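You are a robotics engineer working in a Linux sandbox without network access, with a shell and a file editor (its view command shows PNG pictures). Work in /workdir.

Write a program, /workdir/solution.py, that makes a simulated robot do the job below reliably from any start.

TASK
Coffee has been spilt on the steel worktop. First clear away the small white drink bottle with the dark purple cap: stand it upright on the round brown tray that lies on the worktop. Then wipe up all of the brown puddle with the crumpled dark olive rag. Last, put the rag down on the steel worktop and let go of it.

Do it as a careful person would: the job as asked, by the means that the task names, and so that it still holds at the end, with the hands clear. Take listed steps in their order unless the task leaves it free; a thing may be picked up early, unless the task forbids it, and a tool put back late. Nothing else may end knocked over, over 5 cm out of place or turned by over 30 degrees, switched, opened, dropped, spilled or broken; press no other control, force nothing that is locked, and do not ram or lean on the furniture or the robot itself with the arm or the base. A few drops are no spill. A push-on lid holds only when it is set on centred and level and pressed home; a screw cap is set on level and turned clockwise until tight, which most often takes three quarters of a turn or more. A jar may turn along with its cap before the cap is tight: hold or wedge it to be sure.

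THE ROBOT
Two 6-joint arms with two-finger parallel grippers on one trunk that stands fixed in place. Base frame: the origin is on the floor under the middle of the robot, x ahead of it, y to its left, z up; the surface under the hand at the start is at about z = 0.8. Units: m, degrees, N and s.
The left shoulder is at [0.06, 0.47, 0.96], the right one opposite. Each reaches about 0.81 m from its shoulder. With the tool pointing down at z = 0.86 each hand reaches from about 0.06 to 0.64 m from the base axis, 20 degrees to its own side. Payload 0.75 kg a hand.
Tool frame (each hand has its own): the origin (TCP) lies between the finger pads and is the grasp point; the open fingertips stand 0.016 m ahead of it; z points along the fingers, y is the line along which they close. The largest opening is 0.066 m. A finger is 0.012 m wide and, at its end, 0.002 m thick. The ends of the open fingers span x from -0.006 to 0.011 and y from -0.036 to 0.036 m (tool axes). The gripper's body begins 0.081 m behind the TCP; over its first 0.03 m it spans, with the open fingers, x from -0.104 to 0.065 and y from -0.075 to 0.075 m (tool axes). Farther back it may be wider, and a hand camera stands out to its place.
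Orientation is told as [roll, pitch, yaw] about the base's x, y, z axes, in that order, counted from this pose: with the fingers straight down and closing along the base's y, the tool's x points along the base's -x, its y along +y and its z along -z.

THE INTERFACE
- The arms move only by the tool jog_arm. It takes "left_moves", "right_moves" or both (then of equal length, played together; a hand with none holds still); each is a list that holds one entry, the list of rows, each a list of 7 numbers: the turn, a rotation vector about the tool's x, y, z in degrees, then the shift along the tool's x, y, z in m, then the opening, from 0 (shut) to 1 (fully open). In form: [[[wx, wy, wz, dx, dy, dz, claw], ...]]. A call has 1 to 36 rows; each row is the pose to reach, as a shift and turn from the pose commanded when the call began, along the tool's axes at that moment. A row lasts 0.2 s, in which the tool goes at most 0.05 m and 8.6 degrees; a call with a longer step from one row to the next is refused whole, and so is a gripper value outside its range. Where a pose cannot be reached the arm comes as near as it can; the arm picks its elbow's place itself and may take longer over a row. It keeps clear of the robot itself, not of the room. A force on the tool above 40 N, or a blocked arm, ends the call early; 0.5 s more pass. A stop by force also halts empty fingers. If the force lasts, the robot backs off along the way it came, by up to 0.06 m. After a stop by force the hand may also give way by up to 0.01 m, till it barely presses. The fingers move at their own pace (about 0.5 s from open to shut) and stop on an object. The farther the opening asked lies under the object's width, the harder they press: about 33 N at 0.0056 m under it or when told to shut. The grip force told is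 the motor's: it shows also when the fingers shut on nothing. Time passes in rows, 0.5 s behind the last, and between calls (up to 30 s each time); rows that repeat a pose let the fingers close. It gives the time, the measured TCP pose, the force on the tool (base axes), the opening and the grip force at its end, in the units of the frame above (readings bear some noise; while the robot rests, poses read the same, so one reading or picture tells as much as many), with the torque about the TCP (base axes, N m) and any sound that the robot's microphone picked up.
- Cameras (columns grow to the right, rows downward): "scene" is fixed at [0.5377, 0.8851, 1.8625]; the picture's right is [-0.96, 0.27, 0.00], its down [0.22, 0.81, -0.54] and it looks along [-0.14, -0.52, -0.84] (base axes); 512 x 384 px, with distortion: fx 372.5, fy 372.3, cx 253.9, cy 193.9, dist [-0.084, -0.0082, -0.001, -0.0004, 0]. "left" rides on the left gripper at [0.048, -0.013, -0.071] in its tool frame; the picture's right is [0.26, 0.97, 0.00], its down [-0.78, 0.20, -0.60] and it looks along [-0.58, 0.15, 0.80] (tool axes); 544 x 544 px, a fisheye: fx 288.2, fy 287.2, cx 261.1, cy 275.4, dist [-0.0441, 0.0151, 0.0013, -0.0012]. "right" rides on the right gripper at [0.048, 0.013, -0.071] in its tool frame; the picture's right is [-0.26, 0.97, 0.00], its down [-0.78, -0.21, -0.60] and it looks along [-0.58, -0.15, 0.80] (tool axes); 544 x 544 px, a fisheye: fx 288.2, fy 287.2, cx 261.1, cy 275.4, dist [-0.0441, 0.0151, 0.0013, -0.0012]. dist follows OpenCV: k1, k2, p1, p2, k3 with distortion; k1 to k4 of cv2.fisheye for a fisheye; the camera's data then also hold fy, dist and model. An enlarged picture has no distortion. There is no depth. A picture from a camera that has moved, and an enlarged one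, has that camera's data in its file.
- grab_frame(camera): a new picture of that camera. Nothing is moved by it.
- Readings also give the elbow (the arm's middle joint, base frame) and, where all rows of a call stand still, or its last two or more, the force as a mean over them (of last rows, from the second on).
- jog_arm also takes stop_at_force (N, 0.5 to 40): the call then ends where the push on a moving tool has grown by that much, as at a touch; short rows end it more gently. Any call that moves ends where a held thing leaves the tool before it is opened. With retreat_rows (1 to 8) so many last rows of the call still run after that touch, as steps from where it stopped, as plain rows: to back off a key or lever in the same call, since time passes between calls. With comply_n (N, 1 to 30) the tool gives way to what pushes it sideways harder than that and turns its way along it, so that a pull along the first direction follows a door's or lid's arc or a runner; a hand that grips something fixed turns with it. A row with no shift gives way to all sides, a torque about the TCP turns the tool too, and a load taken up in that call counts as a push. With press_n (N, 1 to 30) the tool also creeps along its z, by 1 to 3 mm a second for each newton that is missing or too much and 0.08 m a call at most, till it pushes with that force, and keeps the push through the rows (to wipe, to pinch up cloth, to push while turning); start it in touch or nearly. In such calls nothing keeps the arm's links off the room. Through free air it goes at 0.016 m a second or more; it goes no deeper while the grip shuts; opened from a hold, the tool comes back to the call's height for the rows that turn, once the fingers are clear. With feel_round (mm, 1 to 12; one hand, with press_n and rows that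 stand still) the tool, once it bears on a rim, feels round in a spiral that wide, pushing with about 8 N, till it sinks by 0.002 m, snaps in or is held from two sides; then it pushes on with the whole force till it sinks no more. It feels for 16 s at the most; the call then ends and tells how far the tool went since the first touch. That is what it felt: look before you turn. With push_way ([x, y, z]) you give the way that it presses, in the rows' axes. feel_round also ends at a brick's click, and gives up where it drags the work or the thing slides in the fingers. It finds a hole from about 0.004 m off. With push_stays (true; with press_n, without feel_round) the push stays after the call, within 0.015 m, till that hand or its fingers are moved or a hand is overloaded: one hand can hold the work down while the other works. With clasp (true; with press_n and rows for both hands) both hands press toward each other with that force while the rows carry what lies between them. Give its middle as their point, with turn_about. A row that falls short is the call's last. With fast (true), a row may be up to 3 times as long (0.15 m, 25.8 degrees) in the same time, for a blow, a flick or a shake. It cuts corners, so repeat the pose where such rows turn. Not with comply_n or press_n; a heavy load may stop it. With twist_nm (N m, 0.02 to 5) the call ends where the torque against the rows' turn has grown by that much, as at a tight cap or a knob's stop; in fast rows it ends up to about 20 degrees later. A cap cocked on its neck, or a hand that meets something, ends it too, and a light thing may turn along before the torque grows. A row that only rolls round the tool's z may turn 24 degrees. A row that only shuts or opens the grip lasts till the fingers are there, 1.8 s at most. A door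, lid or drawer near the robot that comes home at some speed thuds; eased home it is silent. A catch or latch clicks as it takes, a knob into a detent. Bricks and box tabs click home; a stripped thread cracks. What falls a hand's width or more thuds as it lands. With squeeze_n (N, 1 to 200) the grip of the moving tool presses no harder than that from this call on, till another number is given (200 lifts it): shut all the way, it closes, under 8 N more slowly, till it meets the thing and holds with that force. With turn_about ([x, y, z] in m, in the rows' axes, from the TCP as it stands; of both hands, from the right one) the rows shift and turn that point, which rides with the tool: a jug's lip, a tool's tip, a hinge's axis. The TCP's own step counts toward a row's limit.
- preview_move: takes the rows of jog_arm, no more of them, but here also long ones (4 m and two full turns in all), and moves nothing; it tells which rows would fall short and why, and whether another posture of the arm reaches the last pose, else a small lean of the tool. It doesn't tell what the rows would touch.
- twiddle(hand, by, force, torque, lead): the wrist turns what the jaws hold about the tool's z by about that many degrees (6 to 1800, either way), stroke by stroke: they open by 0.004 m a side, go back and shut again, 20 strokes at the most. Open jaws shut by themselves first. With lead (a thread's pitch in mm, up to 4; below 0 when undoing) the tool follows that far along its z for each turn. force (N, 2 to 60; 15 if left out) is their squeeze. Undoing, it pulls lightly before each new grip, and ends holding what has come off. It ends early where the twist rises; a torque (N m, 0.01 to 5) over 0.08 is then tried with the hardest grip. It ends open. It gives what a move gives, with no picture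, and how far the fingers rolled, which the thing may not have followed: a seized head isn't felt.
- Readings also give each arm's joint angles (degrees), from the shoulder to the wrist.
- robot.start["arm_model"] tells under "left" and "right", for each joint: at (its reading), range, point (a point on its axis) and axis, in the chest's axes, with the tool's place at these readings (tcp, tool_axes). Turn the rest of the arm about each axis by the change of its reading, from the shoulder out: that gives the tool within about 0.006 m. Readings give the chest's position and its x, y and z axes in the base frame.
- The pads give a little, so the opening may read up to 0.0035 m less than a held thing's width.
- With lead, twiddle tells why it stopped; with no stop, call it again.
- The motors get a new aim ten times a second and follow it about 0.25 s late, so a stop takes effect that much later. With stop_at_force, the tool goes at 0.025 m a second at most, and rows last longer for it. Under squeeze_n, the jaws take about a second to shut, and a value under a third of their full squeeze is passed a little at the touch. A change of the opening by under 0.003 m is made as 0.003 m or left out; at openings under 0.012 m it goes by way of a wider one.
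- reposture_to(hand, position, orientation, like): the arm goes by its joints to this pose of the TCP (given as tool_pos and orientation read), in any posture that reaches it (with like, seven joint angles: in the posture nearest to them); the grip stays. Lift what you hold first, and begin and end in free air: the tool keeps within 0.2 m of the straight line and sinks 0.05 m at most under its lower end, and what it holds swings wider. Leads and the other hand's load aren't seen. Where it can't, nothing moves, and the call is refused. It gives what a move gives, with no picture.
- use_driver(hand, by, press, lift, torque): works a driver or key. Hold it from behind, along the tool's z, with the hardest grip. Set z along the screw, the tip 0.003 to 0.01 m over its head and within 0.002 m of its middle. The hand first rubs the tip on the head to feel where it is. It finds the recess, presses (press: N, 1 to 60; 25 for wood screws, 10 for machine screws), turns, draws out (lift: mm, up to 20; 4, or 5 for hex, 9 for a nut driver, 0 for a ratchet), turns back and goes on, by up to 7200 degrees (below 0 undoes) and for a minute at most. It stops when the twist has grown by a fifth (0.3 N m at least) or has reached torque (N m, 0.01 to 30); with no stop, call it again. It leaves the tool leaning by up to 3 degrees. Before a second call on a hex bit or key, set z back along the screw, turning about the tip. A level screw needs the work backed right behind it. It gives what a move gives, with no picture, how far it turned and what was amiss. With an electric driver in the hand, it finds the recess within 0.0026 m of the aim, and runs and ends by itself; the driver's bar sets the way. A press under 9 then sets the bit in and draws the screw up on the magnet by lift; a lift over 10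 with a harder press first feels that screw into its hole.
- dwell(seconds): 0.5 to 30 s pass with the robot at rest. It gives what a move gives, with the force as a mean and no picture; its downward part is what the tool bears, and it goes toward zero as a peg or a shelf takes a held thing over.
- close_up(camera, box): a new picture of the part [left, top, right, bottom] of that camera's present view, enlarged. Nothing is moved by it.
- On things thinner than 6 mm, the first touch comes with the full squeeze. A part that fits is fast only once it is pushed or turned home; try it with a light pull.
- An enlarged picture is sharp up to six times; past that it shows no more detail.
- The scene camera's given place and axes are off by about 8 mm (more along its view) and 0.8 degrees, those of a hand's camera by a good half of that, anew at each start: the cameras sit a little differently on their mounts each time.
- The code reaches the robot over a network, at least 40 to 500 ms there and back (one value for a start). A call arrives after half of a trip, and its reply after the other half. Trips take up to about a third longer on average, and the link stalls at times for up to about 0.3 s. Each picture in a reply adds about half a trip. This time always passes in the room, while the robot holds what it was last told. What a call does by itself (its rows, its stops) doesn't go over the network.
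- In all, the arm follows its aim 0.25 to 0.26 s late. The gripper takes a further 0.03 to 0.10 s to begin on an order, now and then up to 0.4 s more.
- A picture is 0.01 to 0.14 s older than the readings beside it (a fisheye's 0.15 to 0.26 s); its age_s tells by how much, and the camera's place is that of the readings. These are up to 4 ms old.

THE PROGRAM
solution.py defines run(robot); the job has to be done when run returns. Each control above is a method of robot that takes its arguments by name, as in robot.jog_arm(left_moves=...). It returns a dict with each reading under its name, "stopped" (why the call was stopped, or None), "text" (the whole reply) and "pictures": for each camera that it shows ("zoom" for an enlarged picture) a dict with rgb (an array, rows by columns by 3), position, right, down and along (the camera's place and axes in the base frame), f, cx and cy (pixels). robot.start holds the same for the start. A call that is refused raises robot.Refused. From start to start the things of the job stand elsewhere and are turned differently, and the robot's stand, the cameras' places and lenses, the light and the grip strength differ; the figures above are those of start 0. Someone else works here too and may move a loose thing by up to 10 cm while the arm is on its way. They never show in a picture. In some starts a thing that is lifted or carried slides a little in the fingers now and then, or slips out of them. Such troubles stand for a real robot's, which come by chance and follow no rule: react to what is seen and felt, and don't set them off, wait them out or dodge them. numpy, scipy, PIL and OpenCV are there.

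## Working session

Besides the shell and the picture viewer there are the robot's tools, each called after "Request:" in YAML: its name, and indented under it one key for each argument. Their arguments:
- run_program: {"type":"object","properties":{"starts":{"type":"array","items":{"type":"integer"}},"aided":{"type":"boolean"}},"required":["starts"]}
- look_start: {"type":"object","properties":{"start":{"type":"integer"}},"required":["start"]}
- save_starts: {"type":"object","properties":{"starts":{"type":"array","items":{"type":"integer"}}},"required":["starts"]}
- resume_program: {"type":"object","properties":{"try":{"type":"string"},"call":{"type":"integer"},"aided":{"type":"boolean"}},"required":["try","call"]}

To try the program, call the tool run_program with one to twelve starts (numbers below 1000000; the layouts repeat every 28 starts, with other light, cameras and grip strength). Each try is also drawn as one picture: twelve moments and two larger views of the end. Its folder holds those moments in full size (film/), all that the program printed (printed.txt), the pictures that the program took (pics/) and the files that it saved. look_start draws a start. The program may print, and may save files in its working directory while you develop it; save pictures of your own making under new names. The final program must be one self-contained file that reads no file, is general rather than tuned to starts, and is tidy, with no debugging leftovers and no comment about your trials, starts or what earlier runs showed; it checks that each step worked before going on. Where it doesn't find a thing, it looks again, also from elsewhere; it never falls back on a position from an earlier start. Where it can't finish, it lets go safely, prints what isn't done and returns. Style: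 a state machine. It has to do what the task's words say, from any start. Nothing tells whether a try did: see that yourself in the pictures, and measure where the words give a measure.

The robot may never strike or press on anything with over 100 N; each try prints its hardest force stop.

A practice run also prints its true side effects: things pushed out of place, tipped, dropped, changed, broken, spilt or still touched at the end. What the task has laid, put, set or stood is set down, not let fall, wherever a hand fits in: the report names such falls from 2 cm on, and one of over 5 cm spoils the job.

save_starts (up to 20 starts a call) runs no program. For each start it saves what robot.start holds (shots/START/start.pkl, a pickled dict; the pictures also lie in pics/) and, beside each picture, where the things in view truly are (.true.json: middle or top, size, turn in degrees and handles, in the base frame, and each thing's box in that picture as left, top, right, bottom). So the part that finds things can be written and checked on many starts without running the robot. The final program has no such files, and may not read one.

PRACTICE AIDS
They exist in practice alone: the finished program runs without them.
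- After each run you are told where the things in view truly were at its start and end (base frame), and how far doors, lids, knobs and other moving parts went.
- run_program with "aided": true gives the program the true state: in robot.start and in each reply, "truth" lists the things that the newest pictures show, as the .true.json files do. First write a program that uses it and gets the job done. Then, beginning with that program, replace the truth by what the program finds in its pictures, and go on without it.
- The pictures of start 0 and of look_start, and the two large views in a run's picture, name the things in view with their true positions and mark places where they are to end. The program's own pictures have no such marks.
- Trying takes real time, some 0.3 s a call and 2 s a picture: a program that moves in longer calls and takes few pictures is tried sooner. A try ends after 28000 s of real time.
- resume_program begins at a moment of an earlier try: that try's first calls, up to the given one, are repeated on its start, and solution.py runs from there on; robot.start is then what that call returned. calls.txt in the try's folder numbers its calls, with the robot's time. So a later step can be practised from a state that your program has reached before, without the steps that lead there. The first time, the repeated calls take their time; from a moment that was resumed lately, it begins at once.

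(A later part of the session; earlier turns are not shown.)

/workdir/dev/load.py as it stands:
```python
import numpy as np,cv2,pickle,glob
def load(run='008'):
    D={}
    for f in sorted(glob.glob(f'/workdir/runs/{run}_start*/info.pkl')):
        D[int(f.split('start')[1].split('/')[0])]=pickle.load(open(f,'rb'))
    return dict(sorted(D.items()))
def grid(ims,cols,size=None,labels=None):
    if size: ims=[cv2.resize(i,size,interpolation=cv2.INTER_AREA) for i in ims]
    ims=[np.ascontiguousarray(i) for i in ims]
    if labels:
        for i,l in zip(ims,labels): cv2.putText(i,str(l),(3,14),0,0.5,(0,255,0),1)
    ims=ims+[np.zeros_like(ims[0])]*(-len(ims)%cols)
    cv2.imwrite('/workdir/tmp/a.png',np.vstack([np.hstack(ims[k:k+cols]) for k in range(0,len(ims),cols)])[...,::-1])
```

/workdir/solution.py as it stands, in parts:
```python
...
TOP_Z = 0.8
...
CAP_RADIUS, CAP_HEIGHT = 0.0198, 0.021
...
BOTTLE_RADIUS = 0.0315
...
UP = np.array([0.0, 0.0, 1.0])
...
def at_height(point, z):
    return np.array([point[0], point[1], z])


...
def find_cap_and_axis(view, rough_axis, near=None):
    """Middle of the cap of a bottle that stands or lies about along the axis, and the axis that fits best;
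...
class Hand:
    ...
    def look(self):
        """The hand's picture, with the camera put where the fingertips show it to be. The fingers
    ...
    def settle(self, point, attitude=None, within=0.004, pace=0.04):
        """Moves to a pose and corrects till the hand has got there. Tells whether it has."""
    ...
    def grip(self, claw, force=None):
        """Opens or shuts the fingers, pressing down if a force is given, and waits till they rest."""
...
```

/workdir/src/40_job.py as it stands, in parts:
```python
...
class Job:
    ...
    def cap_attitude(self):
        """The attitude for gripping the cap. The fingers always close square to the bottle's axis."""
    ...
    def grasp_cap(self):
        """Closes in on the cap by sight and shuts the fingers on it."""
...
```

```bash
cd /workdir && cat src/40_job.py
```

```text
# ---------------------------------------------------------------- the job

class GiveUp(Exception):
    """The job can't be finished."""


def wiping_path(points):
    """Corners of two crossing zigzags that cover the points and a margin round them."""
    middle = points.mean(0)
    axes = np.linalg.eigh(np.cov((points - middle).T) + 1e-9 * np.eye(2))[1].T
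    corners = []
    for lanes, strokes in (axes, axes[::-1]):
        side, along = (points - middle) @ lanes, (points - middle) @ strokes
        count = int(np.ceil(np.ptp(side) / LANE)) + 1
        for number, offset in enumerate(np.linspace(side.min(), side.max(), count)):
            near = along[np.abs(side - offset) <= max(LANE, np.abs(side - offset).min())]
            ends = [near.min() - WIPE_MARGIN, near.max() + WIPE_MARGIN]
            corners += [middle + offset * lanes + end * strokes for end in ends[::1 if number % 2 else -1]]
    return np.array(corners)


class Job:
    """The state machine. Each state returns the next one; the last returns None."""

    MOST_VISITS = 8

    def __init__(self, robot):
        self.robot = robot
        self.left, self.right = Hand(robot, "left"), Hand(robot, "right")
        self.cap = self.tray = self.spill = self.stains = self.rag = self.dry_side = None
        self.carrier, self.axis, self.cap_z, self.set_down = self.left, UP, None, False
        self.clear_places = []
        self.undone = ["stand the bottle on the tray", "wipe up the puddle", "put the rag down"]

    def run(self):
        state, visits = self.find_bottle, Counter()
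        try:
            while state is not None:
                visits[state.__name__] += 1
                if visits[state.__name__] > self.MOST_VISITS:
                    raise GiveUp(f"no success at the step '{state.__name__}'")
                state = state()
            print("Done: the bottle stands on the tray, the puddle is wiped up, the rag is put down.")
        except (GiveUp, self.robot.Refused) as trouble:
            print(f"Stopped: {trouble}. Not done: {', '.join(self.undone)}.")
            self.let_go_safely()

    # ---- looking and keeping clear

    def look_at_scene(self):
        return View(self.robot.grab_frame(camera="scene")["pictures"]["scene"], "scene")

    def work_pose(self, spot, z):
        """The right hand's pose at a spot, or at the nearest place that it reaches. The farther out
        it works, the more it leans back, which keeps its bracket off the things at the back."""
        hand = self.right
        spot = hand.within(at_height(spot, z), WORK_REACH[1])
        tilt = max(np.interp(hand.reach_to(spot), WORK_REACH, WORK_TILT), np.interp(spot[0], (0.45, 0.65), (0, 35)))
        return spot, hand.facing(spot, tilt)

    def point_at(self, spot):
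        """Holds the right hand high, with its fingers pointing at a spot on the worktop."""
        spot, attitude = self.work_pose(spot, TOP_Z)
        self.right.travel(spot - 0.24 * attitude[:, 2], attitude, OVER_RAG)

    def look_down(self, spot):
        self.point_at(spot)
        return self.right.look()

    def park(self, hand):
        place = at_height(hand.shoulder + [0.21, 0, 0], OVER_BOTTLE)
        if flat_distance(hand.position, place) > 0.04:
            hand.travel(place, hand.facing(place, 0), OVER_BOTTLE)

    def back_off(self, hand):
        """Opens the hand and draws it back along its fingers and up."""
        hand.grip(1.0)
        away = hand.position - 0.1 * hand.attitude[:, 2]
        hand.move(at_height(away, max(away[2], hand.position[2] + 0.05)))

    def let_go_safely(self):
        for hand in (self.left, self.right):
            try:
                if hand.claw < 1:
                    hand.press_down(TOUCH, TOP_Z)
                    self.back_off(hand)
                self.park(hand)
            except self.robot.Refused:
                pass

    # ---- the bottle

    def views(self):
        """Pictures of the worktop from one place after another, and last from the fixed camera."""
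        for hand, other, place in ((self.left, self.right, (0.28, 0.14)), (self.right, self.left, (0.28, -0.2)),
                                   (self.left, self.right, (0.25, 0.28)), (self.left, self.right, (0.30, 0.02))):
            self.park(other)
            place = at_height(place, OVER_BOTTLE)
            hand.travel(place, hand.facing(place, 25), OVER_BOTTLE)
            yield hand.look()
        self.park(self.left)
        yield self.look_at_scene()

    def find_bottle(self):
        for view in self.views():
            self.cap, self.axis = find_cap(view), UP
            if self.cap is not None:
                return self.locate_tray
            if self.sees_lying_bottle(view):
                return self.grasp_cap
        raise GiveUp("no bottle in sight")

    def locate_tray(self):
        for view in chain([self.look_at_scene()], self.views()):
            self.tray = find_tray(view)
            if self.tray is not None:
                return self.choose_carrier
        raise GiveUp("no tray in sight")

    def sees_lying_bottle(self, view):
        """Whether the picture shows the bottle on its side, and a look from nearer bears that out."""
        lying = find_lying_bottle(view)
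        if lying is None:
            return False
        cap = lying[0]
        hand, other = sorted((self.left, self.right), key=lambda hand: hand.reach_to(cap))
        self.park(other)
        place = hand.within(at_height(cap, OVER_BOTTLE), min(hand.reach_to(cap) - 0.1, 0.45))
        hand.travel(place, hand.facing(place, 25), OVER_BOTTLE)
        view = hand.look()
        lying = find_lying_bottle(view) if find_cap(view) is None else None
        if lying is not None:
            self.carrier, (self.cap, self.axis) = hand, lying
        return lying is not None

    def landing(self, hand):
        """Where the hand sets the bottle down: the tray's middle, or a little short of it if that is far."""
        return hand.within(self.tray, max(CAP_REACH[0], hand.reach_to(self.tray) - ON_TRAY / 2))

    def carrying_reach(self, hand):
        return max(hand.reach_to(self.cap), hand.reach_to(self.landing(hand)))

    def choose_carrier(self):
        """Takes the hand that has to stretch less, and gets the other out of the way."""
        self.carrier, other = sorted((self.left, self.right), key=self.carrying_reach)
        self.park(other)
        return self.hover_by_cap

    def stretch(self):
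        """From 0 to 1: how far out the cap of a lying bottle is, if it points away from the shoulder."""
        hand = self.carrier
        outward = self.axis @ unit(at_height(self.cap - hand.shoulder, 0))
        return np.interp(outward, (0, 0.7), (0, 1)) * np.interp(hand.reach_to(self.cap), (0.45, 0.70), (0, 1))

    def cap_attitude(self):
        """The attitude for gripping the cap. The fingers always close square to the bottle's axis."""
        hand = self.carrier
        if self.axis is UP:
            return hand.facing(self.cap, np.interp(self.carrying_reach(hand), CAP_REACH, CAP_TILT))
        closing = unit(np.cross(self.axis, hand.facing(self.cap, 18)[:, 2]))
        fingers = rotation(closing, -np.interp(self.stretch(), (0, 1), RAISING_TILT)) @ -self.axis
        return np.column_stack([np.cross(closing, fingers), closing, fingers])

    def hover_by_cap(self):
        """Brings the hand's camera near the cap and sees where it really is."""
        hand, attitude = self.carrier, self.cap_attitude()
        place = self.cap - 0.12 * attitude[:, 2]
        hand.travel(at_height(place, max(place[2], self.cap[2] + 0.07)), attitude, self.cap[2] + 0.07)
        expected, self.cap = self.cap, find_cap(hand.look())
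        if self.cap is None:
            return self.find_bottle
        if self.set_down and flat_distance(self.cap, self.tray) < ON_TRAY:
            return self.check_bottle
        return self.choose_carrier if flat_distance(self.cap, expected) > 0.04 else self.grasp_cap

    def grasp_cap(self):
        """Closes in on the cap by sight and shuts the fingers on it."""
        hand, attitude = self.carrier, self.cap_attitude()
        for gap in (0.05, 0.0, 0.0, 0.0) if self.axis is UP else (0.12, 0.05, 0.0, 0.0, 0.0):
            arrived = hand.settle(self.cap - gap * attitude[:, 2], attitude, within=0.003, pace=0.02)
            cap, axis = find_cap_and_axis(hand.look(), self.axis, near=self.cap)
            if not arrived or (cap is None and gap > 0):
                return self.recover_bottle
            if cap is None:  # too deep in the hand's shadow; the opening will tell if it is there
                break
            expected, self.cap = self.cap, cap
            if gap > 0.1:
                self.axis = axis
                attitude = self.cap_attitude()
            if np.linalg.norm(cap - expected) > 0.04:
                return self.recover_bottle
            if np.linalg.norm(cap - hand.position) < 0.004:
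                break
        hand.grip(0.0)
        if abs(hand.opening - 2 * CAP_RADIUS) > 0.006:
            return self.recover_bottle
        self.set_down = False
        if self.axis is not UP:
            return self.raise_bottle
        self.cap_z = hand.position[2]
        self.clear_places = self.clear_places or [self.cap, self.landing(hand)]
        return self.carry_bottle

    def raise_bottle(self):
        """Tips a lying bottle up. The grip can't hold it level, so it is turned over the edge of its
        foot, which is first drawn clear of what it lies against, till it hangs from its cap.
        The hand ends askew to the arm, where the wrist turns freely."""
        hand, hinge = self.carrier, np.cross(self.axis, UP)
        lever, attitude = CAP_ABOVE_FOOT * self.axis + BOTTLE_RADIUS * UP, hand.attitude
        stand = hand.position - lever + np.interp(self.stretch(), (0, 0.4), (0.05, 0)) * self.axis
        askew = (heading(rotation(hinge, 90) @ attitude[:, 2]) - hand.bearing(stand) + 180) % 360 - 180
        hand.settle(hand.position + 0.015 * UP, attitude, within=0.008, pace=0.02)
        for angle in np.linspace(10, RAISING_TURN, 8):
            tip = rotation(hinge, angle)
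            swing = rotation(UP, np.interp(angle, (40, RAISING_TURN), (0, np.copysign(35, askew) - askew)))
            place = stand + swing @ (BOTTLE_RADIUS * self.axis + tip @ lever) + 0.03 * UP * angle / 90
            if not hand.move(place, swing @ tip @ attitude, pace=0.02) or not self.holds_bottle():
                return self.recover_bottle
        self.cap_z = TOP_Z + CAP_ABOVE_FOOT
        return self.stand_bottle

    def stand_bottle(self):
        """Stands the raised bottle where it stood at first, or on the tray if that is nearer.
        If it lands too high, on the tray's rim or the rag, it is tried nearer the robot."""
        hand = self.carrier
        place = min(self.clear_places, key=lambda place: flat_distance(place, hand.position), default=hand.position)
        for nearer in (0.0, 0.05, 0.10):
            self.carry(place - [nearer, 0, 0])
            if not self.holds_bottle():
                break
            hand.press_down(TOUCH, self.cap_z - 0.03)
            if hand.position[2] < self.cap_z + 0.7 * TRAY_RIM:
                break
        return self.recover_bottle

    def holds_bottle(self):
        return self.carrier.opening > CAP_RADIUS

    def carry(self, goal):
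        """Carries the bottle upright, just over the tray's rim, and tells whether it has got there. It goes
        in stages that begin at the full height; the first is short, since the arm sags as its joints turn about."""
        hand, height = self.carrier, self.cap_z + LIFT
        upright, bearing, stride = hand.attitude, hand.bearing(hand.position), 0.02
        for _ in range(20):
            if not self.holds_bottle():
                break
            way = at_height(goal - hand.position, 0)
            if np.linalg.norm(way) < 0.025 and hand.position[2] > self.cap_z + LIFT / 2:
                return True
            if hand.stopped:  # a straight arm can read its friction as a force: bend it, keeping off the tray
                inward = unit(at_height(hand.shoulder - hand.position, 0))
                step = 0.06 * (inward - unit(way) * (inward @ unit(way)))
            elif hand.position[2] < height - 0.008:
                step = np.zeros(3)
            else:
                step, stride = unit(way) * min(np.linalg.norm(way), stride), 0.07
            place = at_height(hand.position + step, height)
            hand.move(place, rotation(UP, hand.bearing(place) - bearing) @ upright, pace=0.016)
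        return False

    def carry_bottle(self):
        """Carries the bottle over the tray, and sees that the tray is still there."""
        hand = self.carrier
        if self.carry(self.landing(hand)):
            self.update_tray()
            if flat_distance(hand.position, self.landing(hand)) < 0.04:
                return self.set_bottle_down
        return self.carry_bottle if self.holds_bottle() else self.recover_bottle

    def update_tray(self):
        tray = find_tray(self.look_at_scene())
        self.tray = self.tray if tray is None else tray

    def set_bottle_down(self):
        hand, standing = self.carrier, self.cap_z + TRAY_FLOOR
        landed = hand.press_down(TOUCH, standing - 0.03)
        if not self.holds_bottle():
            return self.recover_bottle
        if not landed:
            return self.carry_bottle
        self.set_down = True
        self.back_off(hand)
        return self.check_bottle

    def recover_bottle(self):
        """Sets down what the fingers may still hold, frees them and starts over."""
        if self.carrier.claw < 1 and self.holds_bottle():
            self.carrier.press_down(TOUCH, TOP_Z + BOTTLE_RADIUS)
        self.back_off(self.carrier)
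        return self.find_bottle

    def check_bottle(self):
        """Sees that the bottle stands free and upright, well inside the tray."""
        self.cap = find_cap(self.carrier.look())
        self.park(self.carrier)
        self.update_tray()
        if self.cap is None or flat_distance(self.cap, self.tray) > ON_TRAY:
            return self.find_bottle
        self.undone = self.undone[-2:]
        return self.find_spill

    # ---- the puddle and the rag

    def search(self, find, spots):
        """Looks down at one spot after another till the finder has a patch, then looks straight at that."""
        for spot in spots:
            patch = find(self.look_down(spot), spot, self.tray)
            for _ in range(3):
                if patch is None or flat_distance(patch.middle, spot) < 0.03:
                    break
                spot = patch.middle
                patch = find(self.look_down(spot), spot, self.tray)
            if patch is not None:
                return patch
        return None

    def find_spill(self):
        self.spill = self.search(find_puddle, LOOK_SPOTS)
        if self.spill is None:
            raise GiveUp("no puddle in sight")
        self.stains = self.spill.points
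        return self.locate_rag

    def locate_rag(self):
        known = [] if self.rag is None else [self.rag]
        patch = self.search(find_rag, known + LOOK_SPOTS[::-1])
        if patch is None:
            raise GiveUp("no rag in sight")
        self.rag = patch.core
        if self.dry_side is None:
            self.dry_side = unit(patch.middle - self.spill.middle)
        return self.pinch_rag

    def pinch_rag(self):
        """Presses the open fingers on the thick middle of the rag and shuts them."""
        hand = self.right
        spot, attitude = self.work_pose(self.rag, TOP_Z + RAG_HEIGHT / 2)
        hand.settle(spot - 0.14 * attitude[:, 2], attitude, within=0.015)
        patch = find_rag(hand.look(), spot, self.tray)
        if patch is not None:
            if flat_distance(patch.core, self.rag) > 0.03:
                self.rag = patch.core
                return self.locate_rag
            spot, attitude = self.work_pose(patch.core, spot[2])
        hand.settle(spot + 0.05 * UP, attitude, within=0.01, pace=0.02)
        if not rag_lies_at(hand.look(), spot):
            return self.locate_rag
        hand.press_down(PINCH_PRESS, TOP_Z - 0.01)
        hand.grip(0.0, PINCH_PRESS)
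        if self.holds_rag():
            hand.settle(at_height(hand.position, OVER_RAG), within=0.02, pace=0.02)
        return self.wipe if self.holds_rag() else self.recover_rag

    def holds_rag(self):
        return self.right.opening > 0.002

    def recover_rag(self):
        """The fingers don't hold the rag: frees them and looks for it, first where the hand is."""
        self.rag = self.right.position
        self.back_off(self.right)
        return self.locate_rag

    def lower_rag(self, spot):
        """Carries the rag over a spot and lowers it till it bears on the worktop."""
        hand = self.right
        spot, attitude = self.work_pose(spot, TOP_Z + RAG_HEIGHT / 2)
        hand.travel(at_height(spot, OVER_RAG), attitude, OVER_RAG)
        if not self.holds_rag():
            return False
        hand.move(spot + 0.03 * UP, attitude, pace=0.02)
        return self.holds_rag() and hand.press_down(TOUCH, TOP_Z - 0.01) and self.holds_rag()

    def beside_spill(self, distance):
        """A place on the side of the spill where the rag lay, with room for the rag beside the tray."""
        place = self.spill.middle + distance * self.dry_side
        way = at_height(place - self.tray, 0)
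        return place + unit(way) * max(0.0, TRAY_RADIUS + RAG_SPREAD - np.linalg.norm(way))

    def wipe(self):
        """Sets the rag down beside the coffee and rubs it to and fro over all of it."""
        self.update_tray()
        entry = self.beside_spill(np.max((self.spill.points - self.spill.middle[:2]) @ self.dry_side[:2]) + 0.08)
        through = self.lower_rag(entry) and self.right.sweep([*wiping_path(self.stains), entry[:2]], TOUCH)
        if not self.holds_rag():
            return self.recover_rag
        return self.put_rag_down if through else self.wipe

    def put_rag_down(self):
        if not self.lower_rag(self.beside_spill(0.21)):
            return self.put_rag_down if self.holds_rag() else self.recover_rag
        self.rag = self.right.position
        self.back_off(self.right)
        return self.check_worktop

    def check_worktop(self):
        """Sees that no coffee is left and that the rag has stayed on the worktop."""
        self.point_at(self.spill.middle)
        rim = self.spill.middle[:2] + (np.ptp(self.spill.points, axis=0).max() / 2 + 0.06) * circle(16)
        self.stains = find_stains(self.right.look_closely([at_height(point, TOP_Z) for point in rim]), self.spill)
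        if self.stains is not None:
            return self.locate_rag
        self.undone = self.undone[-1:]
        if self.search(find_rag, [self.rag] + LOOK_SPOTS[::-1]) is None:
            raise GiveUp("the rag is not to be seen on the worktop")
        self.park(self.right)
        return None


def run(robot):
    Job(robot).run()
```

```bash
cd /workdir && cp -r src tmp/src_v2b && python3 - <<'E'
import re
p='src/40_job.py'
s=open(p).read()
old=s[s.index('    def grasp_cap(self):'):s.index('        hand.grip(0.0)\n        if abs(hand.opening - 2 * CAP_RADIUS)')]
new='''    def grasp_cap(self):
        """Closes in on the cap by sight and shuts the fingers on it."""
        hand, attitude = self.carrier, self.cap_attitude()
        gaps = (0.05, 0.0, 0.0, 0.0) if self.axis is UP else (0.12, 0.05, 0.0, 0.0)
        for gap in gaps:
            goal = at_height(self.cap, max(self.cap[2], TOP_Z + BOTTLE_RADIUS + 0.004)) - gap * attitude[:, 2]
            if not hand.settle(goal, attitude, within=0.003, pace=0.02):
                return self.recover_bottle
            cap, axis = find_cap_and_axis(hand.look(), self.axis, near=self.cap)
            if cap is None and gap == gaps[0]:
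                return self.recover_bottle
            if cap is None:  # hidden, or deep in the hand's shadow; the opening will tell if it is there
                if gap == 0:
                    break
                continue
            expected, self.cap = self.cap, cap
            if gap > 0.1:
                self.axis = axis
                attitude = self.cap_attitude()
            if np.linalg.norm(cap - expected) > 0.04:
                return self.recover_bottle
            if np.linalg.norm(cap - hand.position) < 0.004:
                break
'''
s=s.replace(old,new)
open(p,'w').write(s)
E
cat dev/nostart.py; cat dev/bottleonly.py; cat dev/topple.py; cat src/*.py dev/nostart.py dev/bottleonly.py dev/trace.py > solution.py; python3 -m py_compile solution.py; ls runs | tail -20
```

```text
def _init(self, robot, name):
    self.robot, self.name, self.shoulder, self.claw = robot, name, SHOULDER[name], 1.0
    self._read(robot.start)
    self._brightest = View(robot.grab_frame(camera=name)["pictures"][name], name)
    self._stated_lens = self.lens = (self._brightest.position - self.position) @ self.attitude
    self._first_attitude = self.attitude
Hand.__init__ = _init
_jinit = Job.__init__
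def _jinit1(self, robot):
    _jinit(self, robot)
    tray = find_tray(self.look_at_scene())
    self.clear_places = [tray + [-0.075, -0.23, 0], tray]
Job.__init__ = _jinit1
def _end(self): return None
_end.__name__ = "find_spill"; Job.find_spill = _end
# dev: the robot itself first pushes the bottle over with a lifted, tilted release (needs aided)
_carry0, _toppled = Job.carry_bottle, False
def _carry1(self):
    global _toppled
    if _toppled: return _carry0(self)
    _toppled = True
    hand = self.carrier
    rng = np.random.default_rng(int(abs(self.robot.start["left_tool_pos"][0]) * 1e4) + SEED)
    truth = {x["name"][:4]: np.array(x["centre"]) for x in self.robot.start["truth"] if "centre" in x}
    a = heading(truth["wipi"] - truth["yogh"]) + rng.uniform(-45, 25) if rng.random() < RAG_SHARE else rng.uniform(-130, 160)
    way = np.array([np.cos(np.radians(a)), np.sin(np.radians(a)), 0]); hinge = np.cross(UP, way)
    print("tip", round(a))
    # lift, bring inward where the arm can turn, tilt about the cap, go back till the foot is at its old place, let go
    p0, a0 = hand.position, hand.attitude
    inward = unit(at_height(hand.shoulder - p0, 0))
    back = max(0.0, -(way @ inward)) * 0.08 * inward
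    hand.settle(p0 + 0.04 * UP, within=0.01, pace=0.02)
    hand.settle(p0 + 0.04 * UP + back, within=0.01, pace=0.02)
    R = rotation(hinge, 36)
    hand.settle(p0 + 0.012 * UP + back + 0.08 * way, R @ a0, within=0.01, pace=0.02)
    self.back_off(hand)
    return self.find_bottle
_carry1.__name__ = "carry_bottle"
Job.carry_bottle = _carry1
SEED, RAG_SHARE = 2, 0.6
033_start71
033_start72
033_start73
033_start74
033_start75
033_start76
033_start77
034_start113
035_start78
035_start79
035_start80
035_start81
035_start82
035_start83
035_start84
035_start85
036_start79
037_start82
038_start79
039_start82
```

Request:
resume_program:
  try: "035_start82"
  call: 23
  aided: true

```text
start 82: the program ran to its end; ended at 172 s after 84 calls; force stops 0; side effects: none; picture: runs/040_start82/film.png
truly, at the start (base frame, m): yoghurt drink bottle middle [0.398, 0.003, 0.893], turned 91.0 degrees; serving tray middle [0.48, 0.23, 0.812], turned -90.0 degrees; wiping rag middle [0.528, -0.075, 0.814], its own corners [[0.463, -0.023, 0.802], [0.552, 0.007, 0.802], [0.533, 0.014, 0.804], [0.459, -0.185, 0.811]], 31% lying open; steel worktop top [0.5, 0.25, 0.8], turned -90.0 degrees; bottle cap middle [0.398, 0.003, 0.98], turned 91.0 degrees; saucer middle [0.521, 0.489, 0.81], turned -90.0 degrees; scale power key middle [0.44, -0.363, 0.823], slid to -0.0 (shut 0.0, open 0.002); bottle cap middle [0.686, -0.253, 0.949], turned -110.0 degrees; mint sprig middle [0.673, -0.183, 0.837], turned -90.0 degrees; ribbed glass middle [0.673, -0.183, 0.836], turned -90.0 degrees; bar spoon middle [0.736, -0.125, 0.959], turned 132.0 degrees; steel muddler middle [0.719, -0.154, 0.883], turned -90.0 degrees; bottle cap middle [0.664, -0.346, 1.034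], turned -98.0 degrees; squeeze bottle middle [0.686, -0.253, 0.869], turned -110.0 degrees; bar scale middle [0.506, -0.422, 0.815], turned -82.0 degrees; coffee cup middle [0.508, 0.628, 0.834], turned -117.0 degrees
truly, at the end (base frame, m): yoghurt drink bottle middle [0.441, 0.245, 0.898], turned 159.0 degrees; serving tray middle [0.48, 0.23, 0.812], turned -90.0 degrees; wiping rag middle [0.386, -0.004, 0.813], its own corners [[0.366, -0.02, 0.802], [0.38, 0.094, 0.802], [0.504, 0.04, 0.81], [0.384, 0.024, 0.802]], 29% lying open; steel worktop top [0.5, 0.25, 0.8], turned -90.0 degrees; bottle cap middle [0.441, 0.245, 0.985], turned 159.0 degrees; scale tare key middle [0.459, -0.497, 0.823], slid to -0.0 (shut 0.0, open 0.002); scale power key middle [0.44, -0.363, 0.823], slid to -0.0 (shut 0.0, open 0.002); bottle cap middle [0.628, -0.44, 1.106], turned 20.0 degrees; bar scale middle [0.506, -0.422, 0.815], turned -82.0 degrees; saucer middle [0.521, 0.489, 0.81], turned -90.0 degrees; blood orange syrup bottle middle [0.628, -0.44, 0.957], turned 20.0 degrees; coffee cup middle [0.508, 0.628, 0.834], turned -117.0 degrees; coffee cup middle [0.311, 0.763, 0.834], turned -178.0 degrees; bottle cap middle [0.648, -0.618, 1.034], turned -145.0 degrees; bottle cap middle [0.664, -0.346, 1.034], turned -98.0 degrees; bottle cap middle [0.72, -0.462, 1.081], turned -140.0 degrees
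truly, parts that move: scale power key slides from 0 (shut) to 2 (open) mm: -0 at the start, -0 to -0 on the way, -0 at the end; scale tare key slides from 0 (shut) to 2 (open) mm: -0 at the start, -0 to -0 on the way, -0 at the end
Done: the bottle stands on the tray, the puddle is wiped up, the rag is put down.
find_bott@3 grasp_cap@9 raise_bot@25 stand_bot@37 recover_b@48 find_bott@53 locate_tr@57 choose_ca@58 hover_by_@58 grasp_cap@60 carry_bot@67 set_bottl@74 check_bot@80 find_spil@84 t 171.9
```

Request:
resume_program:
  try: "035_start79"
  call: 34
  aided: true

```text
start 79: the program ran to its end; ended at 242 s after 97 calls; force stops 0; side effects: rag was laid on the spill, not wiped over it; picture: runs/041_start79/film.png
truly, at the start (base frame, m): yoghurt drink bottle middle [0.395, -0.094, 0.893], turned 92.0 degrees; serving tray middle [0.48, 0.13, 0.812], turned -90.0 degrees; wiping rag middle [0.528, -0.175, 0.814], its own corners [[0.463, -0.123, 0.802], [0.552, -0.093, 0.802], [0.533, -0.085, 0.804], [0.459, -0.285, 0.811]], 31% lying open; steel worktop top [0.5, 0.15, 0.8], turned -90.0 degrees; bottle cap middle [0.395, -0.094, 0.98], turned 93.0 degrees; scale power key middle [0.44, -0.462, 0.823], slid to -0.0 (shut 0.0, open 0.002); saucer middle [0.52, 0.389, 0.81], turned -90.0 degrees; mint sprig middle [0.673, -0.283, 0.837], turned -90.0 degrees; ribbed glass middle [0.673, -0.283, 0.836], turned -90.0 degrees; bottle cap middle [0.686, -0.353, 0.949], turned -110.0 degrees; bar spoon middle [0.736, -0.225, 0.959], turned 132.0 degrees; steel muddler middle [0.719, -0.254, 0.883], turned -90.0 degrees
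truly, at the end (base frame, m): yoghurt drink bottle middle [0.488, 0.134, 0.898], turned 172.0 degrees; serving tray middle [0.482, 0.129, 0.812], turned -90.0 degrees; wiping rag middle [0.53, -0.178, 0.814], its own corners [[0.466, -0.124, 0.803], [0.557, -0.096, 0.802], [0.538, -0.089, 0.802], [0.458, -0.285, 0.811]], 31% lying open; steel worktop top [0.5, 0.15, 0.8], turned -90.0 degrees; scale power key middle [0.44, -0.462, 0.823], slid to -0.0 (shut 0.0, open 0.002); coffee cup middle [0.311, 0.663, 0.834], turned -178.0 degrees; scale tare key middle [0.459, -0.597, 0.823], slid to -0.0 (shut 0.0, open 0.002); bottle cap middle [0.628, -0.54, 1.106], turned 20.0 degrees; coffee cup middle [0.508, 0.528, 0.834], turned -117.0 degrees; bar scale middle [0.506, -0.522, 0.815], turned -82.0 degrees; saucer middle [0.52, 0.389, 0.81], turned -90.0 degrees; bottle cap middle [0.664, -0.446, 1.034], turned -98.0 degrees; blood orange syrup bottle middle [0.628, -0.54, 0.957], turned 20.0 degrees; bottle cap middle [0.488, 0.134, 0.985], turned 172.0 degrees; coffee cup middle [0.495, 0.698, 0.834], turned -156.0 degrees; coconut milk bottle middle [0.664, -0.446, 0.919], turned -98.0 degrees
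truly, parts that move: scale power key slides from 0 (shut) to 2 (open) mm: -0 at the start, -0 to -0 on the way, -0 at the end; scale tare key slides from 0 (shut) to 2 (open) mm: -0 at the start, -0 to -0 on the way, -0 at the end
Done: the bottle stands on the tray, the puddle is wiped up, the rag is put down.
find_bott@3 grasp_cap@9 raise_bot@22 stand_bot@34 recover_b@51 find_bott@56 locate_tr@63 choose_ca@64 hover_by_@65 grasp_cap@67 carry_bot@79 set_bottl@87 check_bot@93 find_spil@97 t 241.1
```

View /workdir/runs/040_start82/film.png

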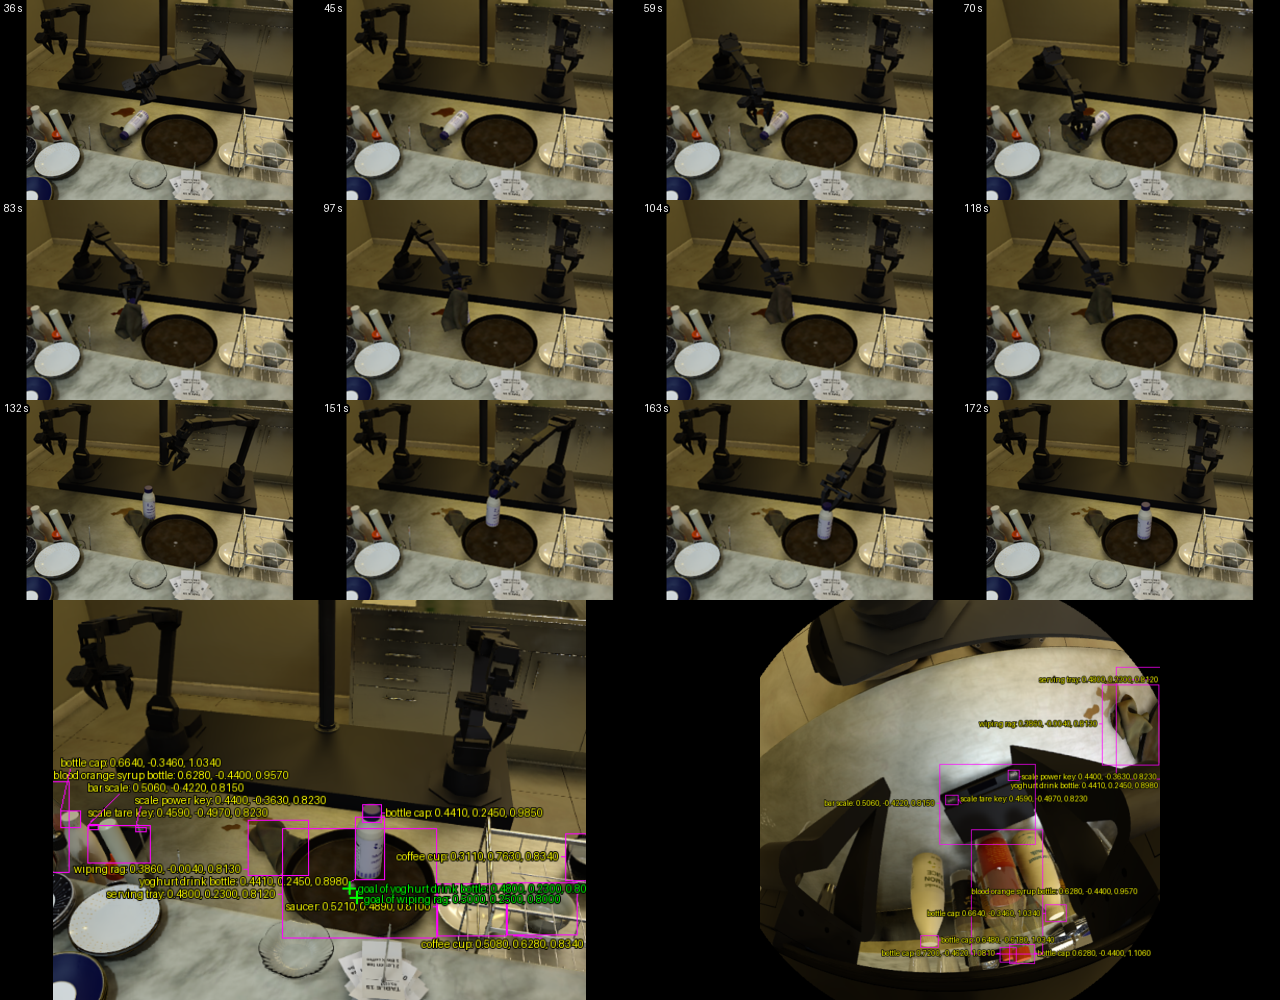

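```bash
cd /workdir && ls runs/041_start79 && grep -rl "laid on the spill" runs 2>/dev/null | head; cat dev/endview.py; cat dev/picseq.sh
```

```text
calls.txt
film
film.png
pics
printed.txt
solution.py
trace.txt
views.pkl
import sys,glob
exec(open('/workdir/dev/load.py').read())
ims=[];lab=[]
for d in sorted(glob.glob(f'/workdir/runs/{sys.argv[1]}_start*')):
    fs=sorted(glob.glob(d+'/pics/*.png')); z=[i for i,f in enumerate(fs) if 'zoom' in f]
    if not z: continue
    for f in fs[z[-1]-1:z[-1]+1]:
        ims.append(np.uint8(255*(cv2.imread(f)[...,::-1]/255.)**0.8)); lab.append(d.split('start')[1])
grid(ims,int(sys.argv[2]) if len(sys.argv)>2 else 4,(330,330),lab)
for d in runs/$1_start*; do echo -n "$d: "; ls $d/pics/*.png | sed 's/.*_\([a-z]\)[a-z]*\.png/\1/' | tr -d '\n'; echo -n "  "; grep -vc "s jog_arm$\|s grab_frame$\|s close_up$" $d/calls.txt; done
```

```bash
cd /workdir && cp -r src tmp/src_v2c && sed -i 's/^SEED, RAG_SHARE = .*/SEED, RAG_SHARE = 5, 0.4/' dev/topple.py && cat src/*.py dev/topple.py dev/bottleonly.py dev/trace.py > solution.py && python3 -m py_compile solution.py && echo ok
```

```text
ok
```

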